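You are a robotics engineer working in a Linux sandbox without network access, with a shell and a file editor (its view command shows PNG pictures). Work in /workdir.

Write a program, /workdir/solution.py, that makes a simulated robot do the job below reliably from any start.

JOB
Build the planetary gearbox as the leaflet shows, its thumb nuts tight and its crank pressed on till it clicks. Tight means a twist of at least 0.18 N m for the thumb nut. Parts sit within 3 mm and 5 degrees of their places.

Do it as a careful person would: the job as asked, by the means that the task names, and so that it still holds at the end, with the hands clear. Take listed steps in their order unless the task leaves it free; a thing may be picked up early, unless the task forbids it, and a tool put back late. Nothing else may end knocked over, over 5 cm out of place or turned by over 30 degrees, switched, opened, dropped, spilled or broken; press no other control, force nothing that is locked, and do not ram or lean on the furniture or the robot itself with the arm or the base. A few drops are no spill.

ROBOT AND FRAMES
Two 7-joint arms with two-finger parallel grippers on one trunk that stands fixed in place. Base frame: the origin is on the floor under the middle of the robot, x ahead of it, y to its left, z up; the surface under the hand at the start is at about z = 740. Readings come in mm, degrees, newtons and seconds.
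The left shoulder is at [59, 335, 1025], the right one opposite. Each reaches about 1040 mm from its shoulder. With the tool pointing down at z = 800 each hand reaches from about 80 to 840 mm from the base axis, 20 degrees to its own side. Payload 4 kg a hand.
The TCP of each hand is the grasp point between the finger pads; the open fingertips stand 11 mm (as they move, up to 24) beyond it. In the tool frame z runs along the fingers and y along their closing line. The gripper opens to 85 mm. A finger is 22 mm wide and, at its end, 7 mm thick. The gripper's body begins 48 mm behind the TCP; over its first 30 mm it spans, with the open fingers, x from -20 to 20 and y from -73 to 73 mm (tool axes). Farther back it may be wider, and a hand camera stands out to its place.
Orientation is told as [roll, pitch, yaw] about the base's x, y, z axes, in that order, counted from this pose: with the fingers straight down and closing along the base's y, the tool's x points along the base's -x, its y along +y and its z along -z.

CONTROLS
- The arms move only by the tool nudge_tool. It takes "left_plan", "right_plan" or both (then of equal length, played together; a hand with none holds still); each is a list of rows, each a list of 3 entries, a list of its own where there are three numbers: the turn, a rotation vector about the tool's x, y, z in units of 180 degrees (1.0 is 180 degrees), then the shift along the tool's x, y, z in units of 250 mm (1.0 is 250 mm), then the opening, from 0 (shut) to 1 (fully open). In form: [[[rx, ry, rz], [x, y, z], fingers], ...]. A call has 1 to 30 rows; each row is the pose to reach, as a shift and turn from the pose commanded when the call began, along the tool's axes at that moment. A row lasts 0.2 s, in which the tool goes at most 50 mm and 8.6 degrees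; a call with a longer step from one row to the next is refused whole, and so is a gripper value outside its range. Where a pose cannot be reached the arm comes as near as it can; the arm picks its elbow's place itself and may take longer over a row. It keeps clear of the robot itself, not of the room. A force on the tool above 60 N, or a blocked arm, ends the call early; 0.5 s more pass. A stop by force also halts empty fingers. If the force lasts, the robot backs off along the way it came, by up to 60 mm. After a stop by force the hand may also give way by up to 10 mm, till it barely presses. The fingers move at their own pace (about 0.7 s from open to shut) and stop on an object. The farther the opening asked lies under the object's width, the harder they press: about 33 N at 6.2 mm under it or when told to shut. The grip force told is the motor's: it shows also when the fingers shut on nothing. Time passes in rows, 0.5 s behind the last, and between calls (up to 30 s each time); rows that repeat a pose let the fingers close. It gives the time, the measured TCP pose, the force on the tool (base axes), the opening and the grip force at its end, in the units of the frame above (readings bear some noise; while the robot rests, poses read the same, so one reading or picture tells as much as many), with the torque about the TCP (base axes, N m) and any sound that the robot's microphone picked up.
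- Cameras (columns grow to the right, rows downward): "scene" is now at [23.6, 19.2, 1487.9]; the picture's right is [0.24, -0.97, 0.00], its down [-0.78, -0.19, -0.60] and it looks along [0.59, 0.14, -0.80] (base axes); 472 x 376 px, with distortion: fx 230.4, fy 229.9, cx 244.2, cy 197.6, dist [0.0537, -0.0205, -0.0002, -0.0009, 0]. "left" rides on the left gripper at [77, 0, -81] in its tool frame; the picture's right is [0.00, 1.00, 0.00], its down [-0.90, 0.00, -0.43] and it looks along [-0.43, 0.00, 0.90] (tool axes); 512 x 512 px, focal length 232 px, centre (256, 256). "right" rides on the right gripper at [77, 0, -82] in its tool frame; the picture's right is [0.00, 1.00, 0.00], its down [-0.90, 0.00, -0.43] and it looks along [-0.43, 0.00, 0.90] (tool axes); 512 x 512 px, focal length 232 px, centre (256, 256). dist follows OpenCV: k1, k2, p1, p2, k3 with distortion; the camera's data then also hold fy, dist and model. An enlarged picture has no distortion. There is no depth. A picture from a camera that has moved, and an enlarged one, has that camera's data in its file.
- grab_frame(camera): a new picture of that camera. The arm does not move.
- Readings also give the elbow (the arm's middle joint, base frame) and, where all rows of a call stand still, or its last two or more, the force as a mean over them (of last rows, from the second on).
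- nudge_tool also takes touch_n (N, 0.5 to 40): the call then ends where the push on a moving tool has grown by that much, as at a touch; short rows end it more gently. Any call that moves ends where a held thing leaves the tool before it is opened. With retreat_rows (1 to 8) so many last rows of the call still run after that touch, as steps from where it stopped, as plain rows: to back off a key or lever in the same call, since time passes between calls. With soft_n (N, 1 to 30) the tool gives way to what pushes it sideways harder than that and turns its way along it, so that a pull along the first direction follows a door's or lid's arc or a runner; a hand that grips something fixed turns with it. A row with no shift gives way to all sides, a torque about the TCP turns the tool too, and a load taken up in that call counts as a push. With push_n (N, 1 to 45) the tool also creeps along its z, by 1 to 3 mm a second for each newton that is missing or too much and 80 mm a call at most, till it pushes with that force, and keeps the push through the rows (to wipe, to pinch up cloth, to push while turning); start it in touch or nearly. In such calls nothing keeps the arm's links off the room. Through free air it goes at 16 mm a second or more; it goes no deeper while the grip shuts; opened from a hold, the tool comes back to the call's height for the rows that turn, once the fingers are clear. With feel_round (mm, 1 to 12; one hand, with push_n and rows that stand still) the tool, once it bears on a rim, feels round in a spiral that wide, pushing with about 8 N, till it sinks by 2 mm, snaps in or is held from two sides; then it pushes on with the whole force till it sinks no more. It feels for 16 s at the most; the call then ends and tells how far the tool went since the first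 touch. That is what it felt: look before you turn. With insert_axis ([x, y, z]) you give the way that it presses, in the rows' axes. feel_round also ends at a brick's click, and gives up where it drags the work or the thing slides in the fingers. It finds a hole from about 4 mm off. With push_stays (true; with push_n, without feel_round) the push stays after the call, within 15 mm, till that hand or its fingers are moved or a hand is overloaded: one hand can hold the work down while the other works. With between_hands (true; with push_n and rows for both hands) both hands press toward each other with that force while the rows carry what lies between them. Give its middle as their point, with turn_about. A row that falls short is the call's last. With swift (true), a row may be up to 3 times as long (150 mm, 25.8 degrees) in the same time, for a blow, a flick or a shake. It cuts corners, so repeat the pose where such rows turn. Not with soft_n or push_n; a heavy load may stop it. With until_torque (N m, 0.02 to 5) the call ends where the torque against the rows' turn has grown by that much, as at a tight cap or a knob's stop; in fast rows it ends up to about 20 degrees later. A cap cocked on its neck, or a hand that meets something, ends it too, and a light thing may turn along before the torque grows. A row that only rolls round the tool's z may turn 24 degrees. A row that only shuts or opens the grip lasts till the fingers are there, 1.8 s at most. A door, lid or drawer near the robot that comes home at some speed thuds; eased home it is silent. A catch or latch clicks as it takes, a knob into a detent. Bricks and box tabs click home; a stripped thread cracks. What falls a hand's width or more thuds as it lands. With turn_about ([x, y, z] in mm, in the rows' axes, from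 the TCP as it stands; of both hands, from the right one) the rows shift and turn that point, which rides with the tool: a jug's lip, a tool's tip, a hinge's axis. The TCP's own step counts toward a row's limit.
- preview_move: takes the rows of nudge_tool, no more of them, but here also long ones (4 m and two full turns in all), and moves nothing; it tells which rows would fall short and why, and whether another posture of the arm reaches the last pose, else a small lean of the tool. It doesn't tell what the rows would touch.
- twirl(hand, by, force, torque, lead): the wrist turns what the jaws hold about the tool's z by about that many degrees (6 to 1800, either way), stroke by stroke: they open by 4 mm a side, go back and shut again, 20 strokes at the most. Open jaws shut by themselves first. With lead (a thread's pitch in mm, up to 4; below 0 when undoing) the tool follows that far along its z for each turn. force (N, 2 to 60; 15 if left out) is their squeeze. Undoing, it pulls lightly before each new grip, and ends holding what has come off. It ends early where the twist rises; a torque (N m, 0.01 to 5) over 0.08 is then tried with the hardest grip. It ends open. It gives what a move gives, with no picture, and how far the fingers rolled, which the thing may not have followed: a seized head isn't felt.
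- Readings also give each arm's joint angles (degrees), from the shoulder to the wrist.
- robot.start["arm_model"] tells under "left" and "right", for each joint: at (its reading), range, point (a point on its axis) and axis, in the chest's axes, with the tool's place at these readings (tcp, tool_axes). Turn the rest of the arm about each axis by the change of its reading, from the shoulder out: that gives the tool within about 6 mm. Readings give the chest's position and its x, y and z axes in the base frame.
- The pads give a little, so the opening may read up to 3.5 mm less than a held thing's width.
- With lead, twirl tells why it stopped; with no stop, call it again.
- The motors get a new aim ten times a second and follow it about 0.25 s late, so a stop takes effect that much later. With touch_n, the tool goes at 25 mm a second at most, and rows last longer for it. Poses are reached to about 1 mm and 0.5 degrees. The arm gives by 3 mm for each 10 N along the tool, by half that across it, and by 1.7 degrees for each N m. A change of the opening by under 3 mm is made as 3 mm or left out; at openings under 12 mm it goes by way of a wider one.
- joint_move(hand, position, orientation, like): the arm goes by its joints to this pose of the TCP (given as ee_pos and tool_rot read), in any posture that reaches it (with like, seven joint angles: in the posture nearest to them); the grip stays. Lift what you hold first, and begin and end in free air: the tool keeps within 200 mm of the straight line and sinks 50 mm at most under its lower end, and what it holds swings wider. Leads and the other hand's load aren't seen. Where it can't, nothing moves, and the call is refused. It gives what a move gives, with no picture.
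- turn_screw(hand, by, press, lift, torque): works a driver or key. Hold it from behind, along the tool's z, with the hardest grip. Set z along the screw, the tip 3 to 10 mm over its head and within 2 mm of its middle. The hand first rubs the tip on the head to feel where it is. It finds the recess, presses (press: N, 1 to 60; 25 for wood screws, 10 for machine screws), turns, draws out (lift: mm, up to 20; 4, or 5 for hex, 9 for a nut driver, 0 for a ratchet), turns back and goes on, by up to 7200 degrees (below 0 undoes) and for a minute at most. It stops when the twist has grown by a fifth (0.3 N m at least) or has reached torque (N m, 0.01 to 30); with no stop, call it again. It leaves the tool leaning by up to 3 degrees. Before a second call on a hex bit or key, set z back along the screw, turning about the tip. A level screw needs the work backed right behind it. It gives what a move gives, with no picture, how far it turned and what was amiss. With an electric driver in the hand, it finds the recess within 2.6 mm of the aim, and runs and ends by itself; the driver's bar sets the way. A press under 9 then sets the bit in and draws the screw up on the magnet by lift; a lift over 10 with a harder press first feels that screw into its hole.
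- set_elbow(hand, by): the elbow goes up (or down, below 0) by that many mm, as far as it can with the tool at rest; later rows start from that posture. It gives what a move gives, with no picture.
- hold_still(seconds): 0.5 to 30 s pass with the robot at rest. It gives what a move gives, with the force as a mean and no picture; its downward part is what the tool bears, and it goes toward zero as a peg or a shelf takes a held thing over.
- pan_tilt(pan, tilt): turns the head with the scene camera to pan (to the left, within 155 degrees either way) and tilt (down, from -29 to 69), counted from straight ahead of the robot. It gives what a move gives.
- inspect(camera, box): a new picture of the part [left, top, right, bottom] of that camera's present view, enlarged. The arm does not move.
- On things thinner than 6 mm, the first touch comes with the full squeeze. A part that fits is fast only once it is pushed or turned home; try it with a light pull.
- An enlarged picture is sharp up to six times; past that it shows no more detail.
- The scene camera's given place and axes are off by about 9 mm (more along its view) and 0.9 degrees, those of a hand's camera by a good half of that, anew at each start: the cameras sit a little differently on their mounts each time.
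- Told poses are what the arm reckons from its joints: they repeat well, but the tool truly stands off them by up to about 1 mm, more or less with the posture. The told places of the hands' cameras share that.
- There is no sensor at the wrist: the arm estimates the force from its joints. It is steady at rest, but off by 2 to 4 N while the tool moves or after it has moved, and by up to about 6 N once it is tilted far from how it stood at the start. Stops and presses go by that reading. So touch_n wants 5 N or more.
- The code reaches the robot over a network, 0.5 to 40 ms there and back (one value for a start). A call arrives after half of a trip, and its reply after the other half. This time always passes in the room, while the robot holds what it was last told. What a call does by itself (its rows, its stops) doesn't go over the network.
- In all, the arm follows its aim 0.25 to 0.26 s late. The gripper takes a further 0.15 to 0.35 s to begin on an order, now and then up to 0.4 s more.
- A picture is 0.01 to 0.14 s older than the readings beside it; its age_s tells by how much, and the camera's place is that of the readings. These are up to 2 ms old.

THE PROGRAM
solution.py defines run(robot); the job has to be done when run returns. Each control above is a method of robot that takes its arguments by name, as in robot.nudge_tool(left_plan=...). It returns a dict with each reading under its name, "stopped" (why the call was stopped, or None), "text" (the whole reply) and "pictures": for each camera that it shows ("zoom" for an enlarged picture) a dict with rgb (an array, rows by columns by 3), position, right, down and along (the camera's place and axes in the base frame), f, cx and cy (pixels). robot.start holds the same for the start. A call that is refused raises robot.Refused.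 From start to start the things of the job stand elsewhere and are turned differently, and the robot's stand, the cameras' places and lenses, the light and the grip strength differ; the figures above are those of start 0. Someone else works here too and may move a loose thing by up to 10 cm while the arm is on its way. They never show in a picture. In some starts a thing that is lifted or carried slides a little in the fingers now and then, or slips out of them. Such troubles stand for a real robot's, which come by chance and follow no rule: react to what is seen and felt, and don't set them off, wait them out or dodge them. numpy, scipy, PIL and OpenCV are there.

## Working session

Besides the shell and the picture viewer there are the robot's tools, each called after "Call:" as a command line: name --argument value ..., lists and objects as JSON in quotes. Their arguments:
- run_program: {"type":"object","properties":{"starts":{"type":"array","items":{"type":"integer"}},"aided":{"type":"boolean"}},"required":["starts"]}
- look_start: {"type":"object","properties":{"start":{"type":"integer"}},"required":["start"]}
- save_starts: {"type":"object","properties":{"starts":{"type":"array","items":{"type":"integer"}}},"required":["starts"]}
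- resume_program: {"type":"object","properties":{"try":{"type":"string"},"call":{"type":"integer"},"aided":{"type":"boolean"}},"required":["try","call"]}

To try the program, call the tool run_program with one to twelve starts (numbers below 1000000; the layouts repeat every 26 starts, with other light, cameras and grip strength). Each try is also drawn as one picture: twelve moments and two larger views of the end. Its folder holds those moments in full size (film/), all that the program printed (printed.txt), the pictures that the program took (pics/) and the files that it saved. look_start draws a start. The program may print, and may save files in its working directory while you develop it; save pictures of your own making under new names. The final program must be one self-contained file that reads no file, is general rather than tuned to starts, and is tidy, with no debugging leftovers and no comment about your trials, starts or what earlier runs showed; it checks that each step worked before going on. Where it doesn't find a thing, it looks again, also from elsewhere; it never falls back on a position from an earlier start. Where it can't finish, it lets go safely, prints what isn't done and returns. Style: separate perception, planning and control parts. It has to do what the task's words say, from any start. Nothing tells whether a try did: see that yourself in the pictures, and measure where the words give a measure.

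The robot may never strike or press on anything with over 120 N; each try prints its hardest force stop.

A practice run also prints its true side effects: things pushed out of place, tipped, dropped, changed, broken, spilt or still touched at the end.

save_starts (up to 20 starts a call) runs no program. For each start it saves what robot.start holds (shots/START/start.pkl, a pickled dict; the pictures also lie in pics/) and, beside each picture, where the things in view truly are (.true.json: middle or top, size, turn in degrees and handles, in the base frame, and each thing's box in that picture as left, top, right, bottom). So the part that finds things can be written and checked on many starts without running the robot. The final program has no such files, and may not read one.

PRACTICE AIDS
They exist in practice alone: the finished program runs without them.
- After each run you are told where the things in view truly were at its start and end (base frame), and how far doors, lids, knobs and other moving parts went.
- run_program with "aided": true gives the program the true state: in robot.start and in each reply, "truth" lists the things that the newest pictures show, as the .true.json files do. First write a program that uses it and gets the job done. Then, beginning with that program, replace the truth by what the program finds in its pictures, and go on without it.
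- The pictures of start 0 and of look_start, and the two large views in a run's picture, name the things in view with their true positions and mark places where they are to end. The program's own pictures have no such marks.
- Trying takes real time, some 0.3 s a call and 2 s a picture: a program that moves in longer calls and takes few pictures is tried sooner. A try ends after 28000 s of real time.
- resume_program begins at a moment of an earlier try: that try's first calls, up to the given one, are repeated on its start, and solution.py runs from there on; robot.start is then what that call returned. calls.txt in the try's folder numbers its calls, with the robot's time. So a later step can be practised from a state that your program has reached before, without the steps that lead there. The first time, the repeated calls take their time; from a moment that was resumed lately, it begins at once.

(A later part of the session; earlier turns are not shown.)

```bash
cd /workdir && ls && wc -l src/*.py
```

```text
dev
pics
runs
shots
solution.py
src
start0
  123 src/a_head.py
  193 src/b_solids.py
  228 src/c_kit.py
  172 src/d_fit.py
  290 src/e_spot.py
  397 src/f_plan.py
  120 src/g_control.py
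  420 src/h_job.py
 1943 total
```

```bash
cd /workdir && cat src/h_job.py
```

```text
# ======================================================================================
# Control: getting about, looking, taking and setting down
# ======================================================================================

STATIONS = ((420, -210), (720, -210), (570, -50), (400, 130), (570, 130), (740, 130), (570, 290), (720, 450), (420, 450))
FURTHER_STATIONS = ((350, -60), (570, -340), (820, -100), (790, 290), (570, 570), (350, 300))
STAGING = np.array([410.0, 60.0])


class Unfinished(Exception):
    """The job cannot go on."""


class Hands:
    """Both arms at the bench."""

    def __init__(self, robot):
        self.left, self.right = self.arms = Arm(robot, "left"), Arm(robot, "right")
        self.bench = Bench()
        self.working = self.left

    # ---- getting about ----

    def rise(self, arm):
        """Draws a hand back along its fingers to cruising height."""
        if arm.lowest < CRUISE_Z - 5:
            arm.go(arm.pose.shifted(arm.pose.R[:, 2] * (CRUISE_Z - arm.lowest) / arm.pose.R[2, 2]))
            self.check_hold(arm)

    def travel(self, arm, goal):
        """Takes a hand to a goal at cruising height, with the other arm out of the way."""
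        if arm is not self.working:
            self.travel(self.working, self.working.rest)
            self.working = arm
        self.rise(arm)
        load = arm.load.points[::7] if arm.load else []
        stopped = arm.follow(plan_route(self.bench, arm, goal, load)) or arm.go(goal, 45.0)
        self.check_hold(arm)
        if stopped:
            raise Setback(f"the {arm.side} arm was stopped on its way: {stopped}")
        if not arm.is_at(goal):
            arm.move(arm.pose.raised(max(TABLE_Z + 230 - arm.pose.p[2], 0)))
            arm.unwind(arm.rest)
            raise Setback(f"the {arm.side} arm fell short of its goal")

    def check_hold(self, arm):
        if arm.load and arm.width < arm.held_width - 4:
            load, arm.load = arm.load, None
            raise Setback(f"the {load.kind.name} slipped out of the fingers", arm.pose.p)

    # ---- looking ----

    def look_over(self, spots, height=370.0):
        """Wide pictures from above the spots, each by the arm that is nearer."""
        views = []
        for spot in spots:
            point = np.array([spot[0], spot[1], TABLE_Z])
            for arm in sorted(self.arms, key=lambda arm: level_distance(point, arm.shoulder)):
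                tool = plan_view(self.bench, arm, point, height)
                if tool:
                    self.rise(arm)
                    arm.opening = arm.FULL_OPENING
                    self.travel(arm, tool)
                    views.append(arm.overview(point))
                    break
        return views

    def calibrate(self, arm):
        """Finds where the camera sits on the hand, by seeing one part from many sides."""
        for thing, tools in itertools.islice(plan_calibration(self.bench, arm), 5):
            sightings = []
            for tool in tools:
                self.travel(arm, tool)
                picture = arm.picture_of(thing.points, 16)
                pose, _ = settle(thing.kind, thing.pose, picture, 14, turns=4)
                pose, support = fit_pose(thing.kind.shape, pose, [picture], (2, 2, 8, 0, 0, 3 if thing.kind.period else 0), 2.0)
                if support > 0.55:
                    sightings.append((arm.pose, picture.camera.local(pose.apply(UP * thing.kind.height))))
            if len(sightings) >= 6:
                mount, miss = calibrate_mount(arm, sightings, TABLE_Z + thing.kind.height)
                if miss < 0.6:
                    arm.mount = mount
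                    return
        raise Unfinished(f"the {arm.side} camera could not be checked against a part")

    def survey(self):
        for arm in self.arms:
            arm.unwind(arm.rest)
        views = self.look_over(STATIONS)
        self.bench.take_in(views)
        for arm in self.arms:
            self.calibrate(arm)
        self.bench = Bench()
        self.bench.take_in(views)
        for spots, height in ((FURTHER_STATIONS, 370), (STATIONS, 430)):
            if self.bench.gearbox is None:
                self.bench.take_in(self.look_over(spots, height))
        if self.bench.gearbox is None:
            raise Unfinished("the base was not found")

    def locate(self, arm, thing):
        """Sees closely where a loose part is."""
        others = [other.solid for other in self.bench.everything
                  if other is not thing and level_distance(other.middle, thing.middle) < other.kind.radius + thing.kind.radius + 40]
        picture = arm.picture_of(thing.points, 8)
        pose, support = settle(thing.kind, thing.pose, picture, 6, 8 if thing.pose.lean < 10 else 16, others)
        if support < 0.48:
            self.bench.things.remove(thing)
            raise Setback(f"the {thing.kind.name} is not where it was", thing.middle)
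        thing.pose, thing.rating = pose, 1.0

    def locate_load(self, arm, others=()):
        """Sees how the held part sits in the fingers; returns how far (mm) it has shifted there."""
        load = arm.load
        expected = arm.pose @ load.pose
        picture = arm.picture_of(expected.apply(load.kind.shape.points), 7)
        pose, support = fit_held(load.kind, expected, picture, others)
        if support < 0.45:
            raise Setback(f"the {load.kind.name} is not seen in the fingers")
        shift = np.linalg.norm(pose.apply(load.kind.shape.points) - expected.apply(load.kind.shape.points), axis=1).max()
        load.pose = arm.pose.inverse() @ (with_hexagon_right(pose, picture) if load.kind is SUN else pose)
        return float(shift)

    def locate_gearbox(self, arm, others=()):
        gearbox = self.bench.gearbox
        picture = arm.picture_of(gearbox.points[gearbox.points[:, 2] > TABLE_Z + PLATE_TOP + 1], 20)
        if arm.load:
            others = [*others, (arm.load.kind.shape, arm.pose @ arm.load.pose)]
        if not gearbox.refit(picture, others):
            raise Setback("the gearbox is not where it was", gearbox.middle)

    # ---- handling ----

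    def close_on(self, arm, thing, grasp):
        """Comes down from over a thing that was just seen, and pinches it."""
        tool = thing.pose @ grasp.tool
        if self.bench.room_for_hand([tool], grasp.opening, without=thing) < 0.3:
            raise Setback(f"there is no room to take the {thing.kind.name} this way")
        back = -tool.R[:, 2]
        if not arm.move(tool.shifted(0.75 * np.linalg.norm(arm.pose.p - tool.p) * back), tool.shifted(6 * back), step=10.0, touch_n=8):
            arm.feel_toward(tool)
        if not arm.is_at(tool, 2.5):
            raise Setback(f"the fingers met something at the {thing.kind.name}", thing.middle)
        arm.set_fingers(0.0)
        if not -3.5 < arm.width - grasp.width < 2.5:
            arm.set_fingers(max(grasp.opening, arm.width + 6))
            raise Setback(f"the fingers missed the {thing.kind.name}", thing.middle)

    def take(self, arm, thing, grasp):
        self.rise(arm)
        arm.opening = grasp.opening
        self.travel(arm, hover_for(thing.pose @ grasp.tool, thing.points[:, 2].min()))
        self.locate(arm, thing)
        self.close_on(arm, thing, grasp)
        held = arm.pose.inverse() @ thing.pose
        held.p[1] = grasp.tool.inverse().p[1]
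        arm.load, arm.held_width = Thing(thing.kind, held), arm.width
        self.bench.things.remove(thing)
        self.rise(arm)

    def let_go(self, arm, opening):
        arm.load = None
        arm.set_fingers(opening)
        hover = hover_for(arm.pose, arm.lowest - 4)
        arm.go(hover)

    def set_down(self, arm, pose):
        """Puts the held part on the table."""
        load = arm.load
        self.travel(arm, hover_for(pose @ load.pose.inverse(), TABLE_Z))
        with contextlib.suppress(Setback):
            self.locate_load(arm)
        tool = pose @ load.pose.inverse()
        back = -tool.R[:, 2]
        if not arm.move(tool.shifted(60 * back), tool.shifted(9 * back), step=10.0, touch_n=8):
            arm.feel_toward(tool.shifted(2 * back), 6)
        for _ in range(3):
            self.check_hold(arm)
            if arm.lowest < TABLE_Z - 2.5 or arm.feel_toward(arm.pose.raised(-4.5), 5) or arm.lowest < TABLE_Z + 1:
                break
        self.check_hold(arm)
        released = arm.pose @ load.pose
        if arm.lowest > TABLE_Z + 6:
            self.bench.obstacles.block(released.apply(load.kind.shape.points))
            raise Setback(f"something lies where the {load.kind.name} was to be set down", released.p)
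        self.let_go(arm, arm.held_width + 12)
        self.bench.things.append(Thing(load.kind, load.kind.resting(pose.R, released.apply(load.kind.shape.middle))))

    def free_hand(self, arm):
        """Puts whatever a hand holds on a free spot, the way up that it is nearest to."""
        for _ in range(3):
            if arm.load is None:
                return
            try:
                self.rise(arm)
                thing = Thing(arm.load.kind, arm.pose @ arm.load.pose)
                axes = upright_axes(thing.pose.R) if thing.pose.lean < 35 else thing.pose.R
                grasp = Grasp(arm.load.pose.inverse(), arm.held_width)
                pose = plan_setting_down(self.bench, arm, thing, grasp, all_yaws(axes), STAGING, spots=60)
                if pose:
                    self.set_down(arm, pose)
            except Setback as setback:
                print(setback)

    def fetch(self, thing):
        """Brings a part a step nearer to standing in easy reach; False if there is no way."""
        standing_up = thing.pose.lean > 10 and plan_standing_up(self.bench, self.left, thing, STAGING)
        plan = (self.left, *standing_up) if standing_up else plan_fetching(self.bench, self.arms, thing, STAGING)
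        if plan:
            arm, grasp, pose = plan
            self.take(arm, thing, grasp)
            self.set_down(arm, pose)
        return bool(plan)


# ======================================================================================
# The job
# ======================================================================================

NUT_TORQUE = 0.3
ATTEMPTS = 9


class Builder(Hands):
    """Follows the leaflet. The left hand assembles; the right one fetches what lies on its side."""

    def bring_base_near(self):
        """Slides the base a little toward the left shoulder, if a post is at the end of the arm's reach."""
        arm, gearbox = self.left, self.bench.gearbox
        pull = plan_pull(self.bench, arm)
        if pull is None:
            return
        shift, in_way = pull
        for thing in in_way:
            if not self.fetch(thing):
                raise Setback(f"the {thing.kind.name} is in the base's way", thing.middle)
        grasps = (ranked_grasps(self.bench, arm, gearbox, grasps_of(gearbox, [grip])) for grip in BASE.grips)
        grasp = next((ranked[0][1] for ranked in grasps if ranked), None)
        if grasp is None:
            return
        arm.opening = grasp.opening
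        self.travel(arm, hover_for(gearbox.pose @ grasp.tool, TABLE_Z + 20))
        self.locate_gearbox(arm)
        self.close_on(arm, gearbox, grasp)
        before = arm.pose
        arm.move(before.shifted(shift), step=3.0, touch_n=25)
        self.let_go(arm, grasp.opening)
        gearbox.pose = gearbox.pose.shifted((arm.pose.p - before.p) * [1, 1, 0])
        self.bench.take_in(self.look_over([gearbox.middle]))

    def make_ready(self, step):
        """A part for the step, and a grasp with which the left hand can take it and seat it."""
        for _ in range(5):
            things = sorted(self.bench.loose(step.kind), key=lambda thing: level_distance(thing.middle, self.left.shoulder))
            things = [thing for thing in things if thing.rating > 0.45] or things
            if not things:
                raise Setback(f"no {step.kind.name} is in sight")
            for thing in things:
                grasp = plan_direct(self.bench, self.left, thing, step)
                if grasp:
                    return thing, grasp
            if not any(self.fetch(thing) for thing in things):
                raise Setback(f"there is no way to take the {step.kind.name}", *(thing.middle for thing in things))
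        raise Setback(f"the {step.kind.name} could not be made ready")

    def aim(self, step, patient):
        """Brings the held part over its seat and looks at both; returns the tool pose that seats it."""
        arm, gearbox = self.left, self.bench.gearbox
        grasp = Grasp(arm.load.pose.inverse(), arm.held_width)
        pose, _ = best_seating(self.bench, arm, grasp, step, gearbox.seat_for(step))
        self.travel(arm, hover_for(pose @ grasp.tool, pose.p[2]))
        if self.locate_load(arm) > 2.5 and patient:
            raise Setback(f"the {step.kind.name} has slid in the fingers")
        self.locate_gearbox(arm)
        pose = nearest_like(step.kind, gearbox.seat_for(step), (arm.pose @ arm.load.pose).yaw)
        if step.kind is SUN:
            pose, _ = best_seating(self.bench, arm, Grasp(arm.load.pose.inverse(), arm.held_width), step, pose)
        return pose @ arm.load.pose.inverse()

    def lower(self, step, tool):
        """Lowers the held part along its pin, feeling its way; True once it is down."""
        arm = self.left
        axis = (tool @ arm.load.pose).p
        arm.go(tool.raised(max(arm.pose.p[2] - tool.p[2], step.travel + 12)))
        arm.move(tool.raised(step.travel + 9), tool.raised(step.travel + 3.5), step=10.0, touch_n=8)
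        for force, twist in ((8, 0), (11, 0), (11, 4), (11, -4), (14, 0)):
            self.check_hold(arm)
            turned = tool.turned(turn(UP, twist if step.kind in (SUN, CRANK, CARRIER) else 0), axis)
            arm.feel_toward(turned.raised(step.short - 1.5), force)
            self.check_hold(arm)
            above = arm.pose.p[2] - tool.p[2]
            if above > max(step.travel - 2, step.short + 1.3) and force > 8:
                arm.push(10, feel_round=3.5)
                above = arm.pose.p[2] - tool.p[2]
            if above < step.short + 1.3:
                self.check_hold(arm)
                return True
            if above < step.travel - 2:
                tool = tool.shifted((arm.pose.p - turned.p) * [1, 1, 0])
        return False

    def seat(self, step, patient):
        """Puts the held part on its seat, and sees that it is there before the fingers open."""
        arm, gearbox = self.left, self.bench.gearbox
        for _ in range(2):
            tool = self.aim(step, patient)
            seat = tool @ arm.load.pose
            if self.lower(step, tool):
                self.locate_load(arm, [gearbox.solid])
                held = arm.pose @ arm.load.pose
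                if held.p[2] - seat.p[2] < step.short + 2.5 and level_distance(held.p, seat.p) < 2.5:
                    return gearbox.pose.inverse() @ seat
            self.rise(arm)
        raise Setback(f"the {step.kind.name} does not go onto its seat", gearbox.middle)

    def tighten(self):
        """Runs the held nut down its post and nips it up; True if the twist rose to the torque."""
        arm = self.left
        arm.load = None
        for _ in range(5):
            if arm.twirl(1800, NUT_TORQUE)[1]:
                arm.twirl(25, NUT_TORQUE + 0.05)
                return True
        return False

    def see_on_seat(self, step, pose):
        """Looks at a part that was let go on its pin. It counts as fitted if it is down, and as loose if it hangs."""
        arm, gearbox = self.left, self.bench.gearbox
        self.locate_gearbox(arm, [(step.kind.shape, gearbox.pose @ pose)])
        seat = nearest_like(step.kind, gearbox.seat_for(step), (gearbox.pose @ pose).yaw)
        picture = arm.picture_of(seat.apply(step.kind.shape.points), 14)
        seen, support = fit_on_pin(step.kind, seat, step.travel, picture, [gearbox.solid])
        if support < 0.45:
            raise Setback(f"the {step.kind.name} is not on its seat", gearbox.middle)
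        if seen.p[2] - seat.p[2] > 2.0 or seen.lean > 4:
            self.bench.things.append(Thing(step.kind, seen))
            raise Setback(f"the {step.kind.name} hangs above its seat")
        gearbox.put(step, gearbox.pose.inverse() @ Pose.upright(seat.p, seen.yaw))

    def press_crank(self):
        """Presses the crank's hub with the shut fingertips till it clicks."""
        arm, gearbox = self.left, self.bench.gearbox
        home = gearbox.pose.apply(UP * (CRANK_HOME + CRANK_CAP + fingertip(0)))
        tool = Pose(home, attitude(bearing_of(gearbox.seat_for(LEAFLET[-1]).R[:, 0]) + 90))
        tool = min((tool, tool.turned(turn(UP, 180))), key=lambda tool: comfort(arm, tool))
        arm.opening = 0.0
        self.travel(arm, tool.raised(30))
        arm.move(tool.raised(6), step=10.0, touch_n=8)
        arm.feel_toward(tool.raised(-2), 6)
        clicked = any(re.search("snap|click", arm.push(force)) for force in (18, 26, 32, 38, 44))
        arm.go(tool.raised(30))
        if not clicked:
            raise Setback("the crank did not click")

    def fit(self, step, patient):
        arm = self.left
        self.bring_base_near()
        thing, grasp = self.make_ready(step)
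        self.take(arm, thing, grasp)
        pose = self.seat(step, patient)
        tight = step.kind is not NUT or self.tighten()
        self.let_go(arm, max(grasp.release, arm.width))
        self.see_on_seat(step, pose)
        if not tight:
            raise Unfinished(f"{step.label} did not get tight")

    def recover(self, step, setback):
        """Frees the hands, and looks again till the step's parts are known once more."""
        for arm in self.arms:
            self.free_hand(arm)
            if arm.load:
                raise Unfinished(f"there is no place to put the {arm.load.kind.name} down")
        if setback.places:
            self.bench.take_in(self.look_over(setback.places))
        for spots in (STATIONS, FURTHER_STATIONS):
            if self.bench.lacks(step.kind):
                self.bench.take_in(self.look_over(spots))

    def persist(self, step, action, done):
        """Tries an action again and again, recovering from each setback, till it is done."""
        setback = None
        for attempt in range(ATTEMPTS):
            try:
                if setback:
                    self.recover(step, setback)
                action(attempt)
                if done():
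                    return
            except Setback as trouble:
                setback = trouble
                print(f"{step.label}: {setback}")
        raise Unfinished(f"{step.label}: {setback}")

    def build(self):
        self.survey()
        fitted = self.bench.gearbox.fitted
        for step in LEAFLET:
            if step not in fitted:
                self.persist(step, lambda attempt: self.fit(step, patient=attempt < 3), lambda: step in fitted)
        self.persist(LEAFLET[-1], lambda attempt: self.press_crank(), lambda: True)

    def withdraw(self):
        for arm in self.arms:
            self.free_hand(arm)
        with contextlib.suppress(Setback):
            self.travel(self.working, self.working.rest)


def run(robot):
    builder = Builder(robot)
    try:
        builder.build()
        print("The gearbox is built.")
    except (Unfinished, Setback, robot.Refused) as reason:
        fitted = builder.bench.gearbox.fitted if builder.bench.gearbox else ()
        missing = [step.label for step in LEAFLET if step not in fitted] or ["pressing the crank home"]
        print(f"Stopped, because {reason}. Not done: {', '.join(missing)}.")
    builder.withdraw()
```

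```bash
cd /workdir && cat src/a_head.py src/b_solids.py src/c_kit.py
```

```text
"""Builds the planetary gearbox of the leaflet.

The file has five parts: geometry, the shapes of the kit, perception, planning and control;
the job at the end ties them together. Lengths are in mm, angles in degrees, forces in N.
"""
import contextlib
import functools
import itertools
import math
import re

import cv2
import numpy as np
from scipy import ndimage, optimize
from scipy.spatial.transform import Rotation


# ======================================================================================
# Geometry
# ======================================================================================

TABLE_Z = 740.0
UP = np.array([0.0, 0.0, 1.0])
TOOL_DOWN = np.diag([-1.0, 1.0, -1.0])


def turn(axis, angle):
    """Rotation matrix about an axis."""
    axis = np.asarray(axis, float)
    return Rotation.from_rotvec(axis / np.linalg.norm(axis) * angle, degrees=True).as_matrix()


def rotation_vector(matrix):
    return Rotation.from_matrix(matrix).as_rotvec(degrees=True)


def angle_between(a, b):
    """Angle of the turn that takes one rotation matrix to another."""
    return float(np.linalg.norm(rotation_vector(a.T @ b)))


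def wrap(angle, period=360.0):
    return (angle + period / 2) % period - period / 2


def heading(angle):
    """Level unit vector at an angle from the x axis."""
    return np.array([math.cos(math.radians(angle)), math.sin(math.radians(angle)), 0.0])


def bearing_of(vector):
    return math.degrees(math.atan2(vector[1], vector[0]))


def level_distance(a, b):
    return math.hypot(a[0] - b[0], a[1] - b[1])


class Pose:
    """A rigid placement: rotation matrix R and origin p."""

    def __init__(self, p=(0.0, 0.0, 0.0), R=None):
        self.p = np.array(p, float)
        self.R = np.eye(3) if R is None else np.array(R, float)

    @staticmethod
    def upright(p, yaw=0.0):
        return Pose(p, turn(UP, yaw))

    def __matmul__(self, other):
        return Pose(self.apply(other.p), self.R @ other.R)

    def apply(self, points):
        return np.asarray(points, float) @ self.R.T + self.p

    def local(self, points):
        return (np.asarray(points, float) - self.p) @ self.R

    def inverse(self):
        return Pose(-self.R.T @ self.p, self.R.T)

    def shifted(self, shift):
        return Pose(self.p + shift, self.R)

    def raised(self, height):
        return self.shifted(UP * height)

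    def turned(self, rotation, about=None):
        about = self.p if about is None else np.asarray(about, float)
        return Pose(about + rotation @ (self.p - about), rotation @ self.R)

    @property
    def yaw(self):
        return math.degrees(math.atan2(self.R[1, 0] - self.R[0, 1], self.R[0, 0] + self.R[1, 1]))

    @property
    def lean(self):
        """Angle of the z axis from the vertical."""
        return math.degrees(math.acos(np.clip(self.R[2, 2], -1, 1)))



def attitude(facing, tilt=(0.0, 0.0, 0.0)):
    """Tool axes with the camera's side facing one way, and the fingers tilted by a level rotation vector."""
    return Rotation.from_rotvec(tilt, degrees=True).as_matrix() @ turn(UP, facing + 180) @ TOOL_DOWN


def split_attitude(axes):
    """The facing and the tilt that attitude() takes to give these tool axes."""
    axis = np.cross(-UP, axes[:, 2])
    sine = np.linalg.norm(axis)
    tilt = axis / max(sine, 1e-9) * math.degrees(math.atan2(sine, -axes[2, 2]))
    return bearing_of(Rotation.from_rotvec(-tilt, degrees=True).apply(axes[:, 0])), tilt


def tilt_toward(direction, angle):
    """The tilt that swings the fingertips toward a direction."""
    return heading(direction - 90) * angle


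def upright_axes(axes):
    """The nearest axes whose z is vertical."""
    return turn(UP, Pose(R=axes).yaw)

# ======================================================================================
# Shapes: solids with a distance field and with edges that a camera can see
# ======================================================================================

def sample_polygon(corners, spacing):
    """Evenly spread points on a closed polygon, with the direction of their sides."""
    corners = np.asarray(corners, float)
    sides = np.roll(corners, -1, axis=0) - corners
    lengths = np.linalg.norm(sides, axis=1)
    ends = np.cumsum(lengths)
    count = max(8, round(ends[-1] / spacing))
    along = (np.arange(count) + 0.5) * ends[-1] / count
    side = np.searchsorted(ends, along)
    directions = sides[side] / lengths[side, None]
    return corners[side] + directions * (along - ends[side] + lengths[side])[:, None], directions


def circle(radius, x=0.0, y=0.0, start=0.0, end=360.0, count=72):
    angles = np.radians(np.linspace(start, end, count, endpoint=end - start < 360))
    return np.c_[x + radius * np.cos(angles), y + radius * np.sin(angles)]


def turned_outline(outline, angle):
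    return np.asarray(outline, float) @ turn(UP, angle)[:2, :2].T


def toothed_outline(flank, teeth):
    """Outline of a gear; flank lists (radius, half width) of a tooth from the inside out."""
    side = [(math.sqrt(r * r - w * w), w) for r, w in flank]
    tooth = [(x, -w) for x, w in side] + side[::-1]
    return np.vstack([turned_outline(tooth, 360 * i / teeth) for i in range(teeth)])


class Field:
    """Signed distance to a flat region; polygons within polygons are holes."""

    CELL = 0.1

    def __init__(self, *polygons):
        corners = np.vstack(polygons)
        self.low, self.high = corners.min(0) - 3, corners.max(0) + 3
        columns, rows = np.ceil((self.high - self.low) / self.CELL).astype(int) + 1
        inside = np.zeros((rows, columns), np.uint8)
        fine = [np.round((np.asarray(p) - self.low) / self.CELL * 16).astype(np.int32) for p in polygons]
        cv2.fillPoly(inside, fine, 1, shift=4)
        outward = cv2.distanceTransform(1 - inside, cv2.DIST_L2, 5)
        inward = cv2.distanceTransform(inside, cv2.DIST_L2, 5)
        self.values = (outward - np.maximum(inward - 1, 0)) * self.CELL

    def __call__(self, a, b):
        a_in, b_in = np.clip(a, self.low[0], self.high[0]), np.clip(b, self.low[1], self.high[1])
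        near = self.values[np.rint((b_in - self.low[1]) / self.CELL).astype(int),
                           np.rint((a_in - self.low[0]) / self.CELL).astype(int)]
        beyond = np.hypot(a - a_in, b - b_in)
        return np.where(beyond > 0, np.hypot(near, beyond), near)


class Prism:
    """An outline, with holes, drawn up from one height to another."""

    def __init__(self, outline, bottom, top, holes=(), edges=True):
        self.loops = [np.asarray(loop, float) for loop in (outline, *holes)]
        self.bottom, self.top, self.has_edges = bottom, top, edges
        self.field = Field(*self.loops)

    def distance(self, points):
        across = self.field(points[:, 0], points[:, 1])
        along = np.maximum(self.bottom - points[:, 2], points[:, 2] - self.top)
        return np.where((across > 0) & (along > 0), np.hypot(across, along), np.maximum(across, along))

    def edges(self, spacing):
        if not self.has_edges:
            return []
        found = [level_edge(loop, z, spacing) for loop in self.loops for z in (self.bottom, self.top)]
        for loop in self.loops:
            ahead, behind = np.roll(loop, -1, axis=0) - loop, loop - np.roll(loop, 1, axis=0)
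            cosine = (ahead * behind).sum(1) / np.linalg.norm(ahead, axis=1) / np.linalg.norm(behind, axis=1)
            found += [upright_edge(corner, self.bottom, self.top, spacing) for corner in loop[cosine < 0.7]]
        return found

    def contours(self, eye, spacing):
        return []


class Lathe:
    """A profile of (radius, height) turned about an upright axis."""

    def __init__(self, profile, at=(0.0, 0.0)):
        self.profile, self.at = np.asarray(profile, float), np.asarray(at, float)
        self.field = Field(np.where(self.profile[:, :1] > 0, self.profile, self.profile - [2, 0]))

    def distance(self, points):
        return self.field(np.hypot(*(points[:, :2] - self.at).T), points[:, 2])

    def edges(self, spacing):
        return [level_edge(circle(r, *self.at, count=180), z, spacing) for r, z in self.profile if r > 0]

    def contours(self, eye, spacing):
        """The lines along which the cylinders turn away from the eye."""
        away = eye[:2] - self.at
        found = []
        for (r, z0), (r1, z1) in zip(self.profile, np.roll(self.profile, -1, axis=0)):
            if r == r1 and 0 < r < np.linalg.norm(away) and z1 - z0 > spacing:
                half = math.degrees(math.acos(r / np.linalg.norm(away)))
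                found += [upright_edge(self.at + r * heading(bearing_of(away) + side * half)[:2], z0, z1, spacing)
                          for side in (-1, 1)]
        return found


def level_edge(outline, z, spacing):
    points, directions = sample_polygon(outline, spacing)
    return np.c_[points, np.full(len(points), z)], np.c_[directions, np.zeros(len(points))]


def upright_edge(corner, bottom, top, spacing):
    heights = np.arange(bottom + spacing / 2, top, spacing)
    return np.c_[np.tile(corner, (len(heights), 1)), heights], np.tile(UP, (len(heights), 1))


class Shape:
    """A union of solids. Marks are further (outline, height) pairs that show as edges."""

    def __init__(self, solids, spacing, marks=()):
        self.solids, self.spacing = solids, spacing
        edges = [level_edge(outline, z, spacing) for outline, z in marks]
        for solid in solids:
            for points, directions in solid.edges(spacing):
                bare = np.ones(len(points), bool)
                for other in solids:
                    if other is not solid:
                        bare &= other.distance(points) > 0.11
                edges.append((points[bare], directions[bare]))
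        self.points = np.vstack([points for points, _ in edges])
        self.directions = np.vstack([directions for _, directions in edges])
        self.middle = (self.points.min(0) + self.points.max(0)) / 2
        self.radius = float(np.linalg.norm(self.points - self.middle, axis=1).max())

    def distance(self, points):
        return np.min([solid.distance(points) for solid in self.solids], axis=0)

    def hides(self, points, eye, margin=-0.09):
        """Which of the points the shape hides from the eye; all in the shape's own frame."""
        rays = eye - points
        length = np.linalg.norm(rays, axis=1)
        rays /= length[:, None]
        nearest = ((self.middle - points) * rays).sum(1)
        miss = ((self.middle - points) ** 2).sum(1) - nearest ** 2
        half = np.sqrt(np.maximum((self.radius + 2) ** 2 - miss, 0))
        gone, end = np.maximum(nearest - half, 0.3), np.minimum(nearest + half, length)
        hidden = np.zeros(len(points), bool)
        live = np.flatnonzero(gone < end)
        while len(live):
            room = self.distance(points[live] + rays[live] * gone[live, None])
            hidden[live] = room < margin
            gone[live] += np.maximum(room - max(margin, 0), 0.5)
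            live = live[~hidden[live] & (gone[live] < end[live])]
        return hidden

    def edges_seen_from(self, eye):
        contours = [line for solid in self.solids for line in solid.contours(eye, self.spacing)]
        points = np.vstack([self.points] + [p for p, _ in contours])
        directions = np.vstack([self.directions] + [d for _, d in contours])
        seen = ~self.hides(points, eye)
        return points[seen], directions[seen]



class Group:
    """Shapes held together in fixed places; it can be fitted like a single shape."""

    def __init__(self, members):
        self.members = list(members)
        self.points = np.vstack([pose.apply(shape.points) for shape, pose in self.members])
        self.middle = (self.points.min(0) + self.points.max(0)) / 2
        self.radius = float(np.linalg.norm(self.points - self.middle, axis=1).max())

    def distance(self, points):
        return np.min([shape.distance(pose.local(points)) for shape, pose in self.members], axis=0)

    def hides(self, points, eye, margin=-0.09):
        return np.any([shape.hides(pose.local(points), pose.local(eye), margin) for shape, pose in self.members], axis=0)

    def edges_seen_from(self, eye):
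        found = []
        for index, (shape, pose) in enumerate(self.members):
            points, directions = shape.edges_seen_from(pose.local(eye))
            points, directions = pose.apply(points), directions @ pose.R.T
            for other, at in self.members[:index] + self.members[index + 1:]:
                seen = ~other.hides(at.local(points), at.local(eye))
                points, directions = points[seen], directions[seen]
            found.append((points, directions))
        return np.vstack([points for points, _ in found]), np.vstack([directions for _, directions in found])


# ======================================================================================
# The kit and the hand. Each part's origin is on its axis, at its underside.
# ======================================================================================

POST_ANGLES, POST_CIRCLE = (90, 210, 330), 62.0
PIN_ANGLES, PIN_CIRCLE = (30, 150, 270), 30.0
PLATE_TOP = 10.0
CRANK_ARM, CRANK_CAP = 36.0, 13.9


def tube(outer, inner, height, chamfer=0.5, lead_in=0.5, bottom=0.0):
    return [(inner + lead_in, bottom), (outer - chamfer, bottom), (outer, bottom + chamfer), (outer, height - chamfer),
            (outer - chamfer, height), (inner + lead_in, height), (inner, height - lead_in), (inner, bottom + lead_in)]


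def pin(radius, bottom, top, tip):
    return [(0, bottom), (radius, bottom), (radius, top - 1.6), (tip, top), (0, top)]


def around(radius, angles):
    return [radius * heading(angle)[:2] for angle in angles]


def gear_teeth(bottom, top):
    return Prism(toothed_outline([(12.1, 2.0), (13.4, 2.2), (15.0, 2.05), (17.2, 0.66)], 12), bottom, top)


def base_shape():
    corners = ((1, 1, 0), (-1, 1, 90), (-1, -1, 180), (1, -1, 270))
    plate = np.vstack([circle(12, 64 * x, 8 + 60 * y, start, start + 90, 7) for x, y, start in corners])
    shaft = [(0, PLATE_TOP), (5.9, PLATE_TOP), (5.9, 15.9), (5.0, 16.7), (3.9, 16.7), (3.9, 38.6), (2.7, 40.3), (0, 40.3)]
    posts = [Lathe(pin(2.85, PLATE_TOP, 64.2, 1.9), at) for at in around(POST_CIRCLE, POST_ANGLES)]
    return Shape([Prism(plate, 0, PLATE_TOP), Lathe(shaft), *posts], 0.8)


def bearing_shape():
    seals = [(circle(radius), z) for radius in (8.0, 12.17) for z in (0, 8)]
    return Shape([Lathe(tube(14, 6.1, 8))], 0.6, seals)


def carrier_shape():
    arm = np.vstack([[(10, -8.85)], circle(8.85, PIN_CIRCLE, 0, -90, 90, 9), [(10, 8.85)]])
    return Shape([Lathe([(6.7, 0), (18.7, 0), (18.7, 11), (6.7, 11)])]
                 + [Prism(turned_outline(arm, angle), 0, 10.6) for angle in PIN_ANGLES]
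                 + [Lathe(pin(3.8, 10.6, 35, 2.65), at) for at in around(PIN_CIRCLE, PIN_ANGLES)], 0.8)


def bush_shape():
    return Shape([Lathe([(4.1, 0), (9, 0), (9, 1.2), (8.7, 1.5), (6, 1.5), (6, 21.2), (5.55, 21.7), (4.4, 21.7), (4.1, 21.3)])], 0.5)


def planet_shape():
    return Shape([Lathe(tube(10.5, 6.15, 21.3)), gear_teeth(2.3, 10.1)], 0.6)


def sun_hexagon():
    return [Prism(circle(5.35, count=6), 39.9, 47.6), Prism(circle(4.15, count=6), 47.6, 49)]


def sun_shape():
    steps = [(0, 0), (11.2, 0), (11.2, 19), (9, 19), (9, 23.5), (5.7, 23.5), (5.7, 39.9), (0, 39.9)]
    return Shape([Lathe(steps), gear_teeth(4.1, 11.4), *sun_hexagon()], 0.6)


def ring_shape():
    gaps = turned_outline(toothed_outline([(42.6, 2.85), (47.8, 0.75)], 36), 5)
    lugs = [Lathe([(3.25, 0), (9, 0), (9, 26.9), (3.25, 26.9)], at) for at in around(POST_CIRCLE, POST_ANGLES)]
    return Shape([Prism(circle(55.1, count=180), 16, 26.9, [gaps]), *lugs], 1.2)


def spacer_shape():
    return Shape([Lathe(tube(7.5, 3.25, 12, lead_in=1.0))], 0.5)


def bridge_shape():
    arm = [(16, -7), (56, -7), (56, 7), (16, 7)]
    hub = [(7.1, 0), (19, 0), (19, 7.5), (15, 7.5), (14.2, 6.5), (14.2, 3), (7.1, 3)]
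    return Shape([Lathe(hub)] + [Prism(turned_outline(arm, angle), 0, 7.2) for angle in POST_ANGLES]
                 + [Lathe([(3.3, 0), (9.5, 0), (9.5, 7.2), (3.3, 7.2)], at) for at in around(POST_CIRCLE, POST_ANGLES)], 1.0)


def nut_shape():
    knurl = np.vstack([turned_outline([(13, 0), 11.9 * heading(7.5)[:2]], 15 * i) for i in range(24)])
    return Shape([Prism(knurl, 4.1, 14.5, [circle(3.3)]), Lathe([(3, 0), (6, 0), (6, 4.1), (3, 4.1)])], 0.6)


def crank_shape():
    arm = np.vstack([[(7, -6.2)], circle(6.2, CRANK_ARM, 0, -90, 90, 13), [(7, 6.2)]])
    hub = Prism(circle(9.9), 0, 11, [circle(6.3, count=6)])
    cap = Lathe([(0, 11), (9.9, 11), (9.9, CRANK_CAP), (0, CRANK_CAP)])
    handle = Lathe([(0, 9.8), (5.5, 9.8), (6.75, 12), (6.75, 29.6), (5.5, 31.8), (0, 31.8)], (CRANK_ARM, 0))
    return Shape([hub, cap, Prism(arm, 0, 9.8), handle], 0.6, [(circle(9.9), 10.8)])


class Grip:
    """A place to pinch a part: a point of it, how far the fingertips may pass that point, and the closing line.

    With no closing line given, any line across the part's axis will do.
    """

    def __init__(self, point, depth, width, closing=None):
        self.point, self.depth, self.width, self.closing = np.asarray(point, float), depth, width, closing


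def arm_grips(angles, radius, height, depth, width, across=90):
    return [Grip(radius * heading(a) + height * UP, depth, width, heading(a + across)) for a in angles]


class Kind:
    """A kind of part.

    period: the turn after which it looks the same; None where it is round.
    tumbles: the turns about its x axis that lead from standing upright to its other ways of lying.
    droop: how far its x axis then slopes down.
    """

    def __init__(self, name, shape, colours, period, grips, tumbles=(), spare_grips=(), droop=0.0):
        self.name, self.shape, self.colours, self.period = name, shape, colours.split(), period
        self.grips, self.spare_grips, self.tumbles, self.droop = grips, list(spare_grips), tumbles, droop
        self.radius = float(np.hypot(*shape.points[:, :2].T).max())
        self.height = float(shape.points[:, 2].max())
        self.outline_turns = (period or 0) > 60

    def tumbled(self, tumble, yaw):
        """The part's axes in one of its ways of lying."""
        return turn(UP, yaw) @ turn((0, 1, 0), self.droop if tumble else 0) @ turn((1, 0, 0), tumble)

    def resting(self, axes, spot, level=TABLE_Z):
        """The pose with these axes in which the part lies on a level with its middle over a spot."""
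        x, y = np.subtract(spot[:2], (axes @ self.shape.middle)[:2])
        return Pose([x, y, level - (self.shape.points @ axes[2]).min()], axes)


BASE = Kind("base", base_shape(), "grey", 360,
            [Grip((0, 0, 30), 10, 7.8)] + [Grip((*at, 61), 3, 5.7) for at in around(POST_CIRCLE, POST_ANGLES)])
BEARING = Kind("bearing", bearing_shape(), "blue", None, [Grip((0, 0, 5.8), 4, 28)], (90,))
CARRIER = Kind("carrier", carrier_shape(), "teal", 120, arm_grips(PIN_ANGLES, 29, 7, 5, 18))
BUSH = Kind("bush", bush_shape(), "yellow", None, [Grip((0, 0, 16), 8, 12)], (98, 180))
PLANET = Kind("planet gear", planet_shape(), "orange", 30, [Grip((0, 0, 17.5), 4.5, 21)], (90, 124, 180))
SUN = Kind("sun gear", sun_shape(), "yellow", 60, [Grip((0, 0, 33), 7, 11.8)], (108,))
RING = Kind("ring gear", ring_shape(), "white", 120, arm_grips(POST_ANGLES, 56.7, 23, 7, 28.6, across=0))
SPACER = Kind("spacer", spacer_shape(), "steel white", None, [Grip((0, 0, 9), 6, 15)], (90,))
BRIDGE = Kind("bridge", bridge_shape(), "blue", 120, arm_grips(POST_ANGLES, 34, 5.2, 3.5, 14))
NUT = Kind("thumb nut", nut_shape(), "black", 15, [Grip((0, 0, 11), 6, 25.8)], (90, 180))
CRANK = Kind("crank", crank_shape(), "red", 360, [Grip((0, 0, 9), 6, 19.8, heading(90))], (90, -90),
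             [Grip((CRANK_ARM, 0, 24), 5, 13.5), Grip((0, 0, 7), 7, 14, UP)], droop=5.0)
KINDS = (BASE, BEARING, CARRIER, BUSH, PLANET, SUN, RING, SPACER, BRIDGE, NUT, CRANK)
SUN_HEXAGON = Shape(sun_hexagon(), 0.3)

WRIST_LENGTH = 309.5


def rectangle(half_width, near, far):
    return [(-half_width, near), (half_width, near), (half_width, far), (-half_width, far)]


FINGER = Shape([Prism(rectangle(11, 0, 7), -38, 0), Prism(rectangle(7.5, 7, 13.5), -40, -6),
                Prism(rectangle(15, 0, 33), -62, -40), Prism(rectangle(20, -8, 45), -80, -62)], 3.0)


def fingertip(opening):
    """How far the fingertips stand beyond the TCP."""
    return float(np.interp(opening, (20, 30, 40, 50, 70, 85), (24.1, 23.4, 22.4, 20.8, 16.0, 10.6)))


def finger_solids(tool, opening):
    return [(FINGER, tool @ Pose.upright([0, side * opening / 2, fingertip(opening)], 90 - 90 * side)) for side in (1, -1)]


def box_points(low, high, spacing):
    """Points on the faces of a box."""
    lines = [np.linspace(a, b, math.ceil((b - a) / spacing) + 1) for a, b in zip(low, high)]
    points = np.stack(np.meshgrid(*lines), -1).reshape(-1, 3)
    return points[((points == low) | (points == high)).any(1)]


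@functools.cache
def hand_points(opening):
    """Points on the fingers, and on the rest of the hand and the wrist, in the tool's frame."""
    side, tip = opening / 2, fingertip(opening)
    finger = np.vstack([box_points((-11, side, tip - 38), (11, side + 7, tip), 3.0),
                        box_points((-7.5, side + 7, tip - 40), (7.5, side + 13.5, tip - 6), 4.0)])
    knuckle = max(side + 33, 60 + opening / 4)
    body = [box_points((-14, -side - 33, tip - 62), (14, side + 33, tip - 42), 6.0),
            box_points((-19, -(side + 33 + knuckle) / 2, -62), (19, (side + 33 + knuckle) / 2, tip - 62), 8.0),
            box_points((-19, -min(knuckle, 75), -95), (19, min(knuckle, 75), -55), 8.0),
            box_points((-58, -17, -124), (-33, 17, -83), 9.0),
            box_points((65, -16, -118), (99, 16, -83), 9.0),
            box_points((35, -45, -175), (80, 45, -130), 12.0)]
    body += [np.c_[circle(40 if z > -160 else 48, count=20), np.full(20, z)] for z in range(-98, -360, -15)]
    body = np.vstack(body)
    between = (np.abs(body[:, 1]) < side - 3) & (body[:, 2] > -48)
    return np.vstack([finger, finger * [1, -1, 1]]), body[~between]


class Step:
    """One part of the leaflet, and its seat in the base's frame.

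    entry: the height of its underside at which it meets the tip of its shaft, pin or post.
    short: how far above its seat the lowering ends, where a thread begins or the fingers can't follow.
    """

    def __init__(self, label, kind, spot, height, entry, yaw=0.0, short=0.0):
        self.label, self.kind, self.short = label, kind, short
        self.seat, self.travel = Pose.upright([*spot, height], yaw), entry - height


def steps_at(kind, radius, angles, *heights, **options):
    return [Step(f"{kind.name} {number}", kind, spot, *heights, **options) for number, spot in enumerate(around(radius, angles), 1)]


AXIS = (0.0, 0.0)
LEAFLET = [
    Step("lower bearing", BEARING, AXIS, 10, 40),
    Step("carrier", CARRIER, AXIS, 11.5, 40),
    *steps_at(BUSH, PIN_CIRCLE, PIN_ANGLES, 22.7, 46.5),
    *steps_at(PLANET, PIN_CIRCLE, PIN_ANGLES, 24.5, 46.5, yaw=15),
    Step("sun gear", SUN, AXIS, 22.7, 40),
    Step("ring gear", RING, AXIS, 10, 64),
    *steps_at(SPACER, POST_CIRCLE, POST_ANGLES, 37, 64),
    Step("bridge", BRIDGE, AXIS, 49, 72),
    Step("upper bearing", BEARING, AXIS, 53, 72, short=1.0),
    *steps_at(NUT, POST_CIRCLE, POST_ANGLES, 57, 64, short=6.3),
    Step("crank", CRANK, AXIS, 62.6, 72),
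]
CRANK_HOME = 61.3
```

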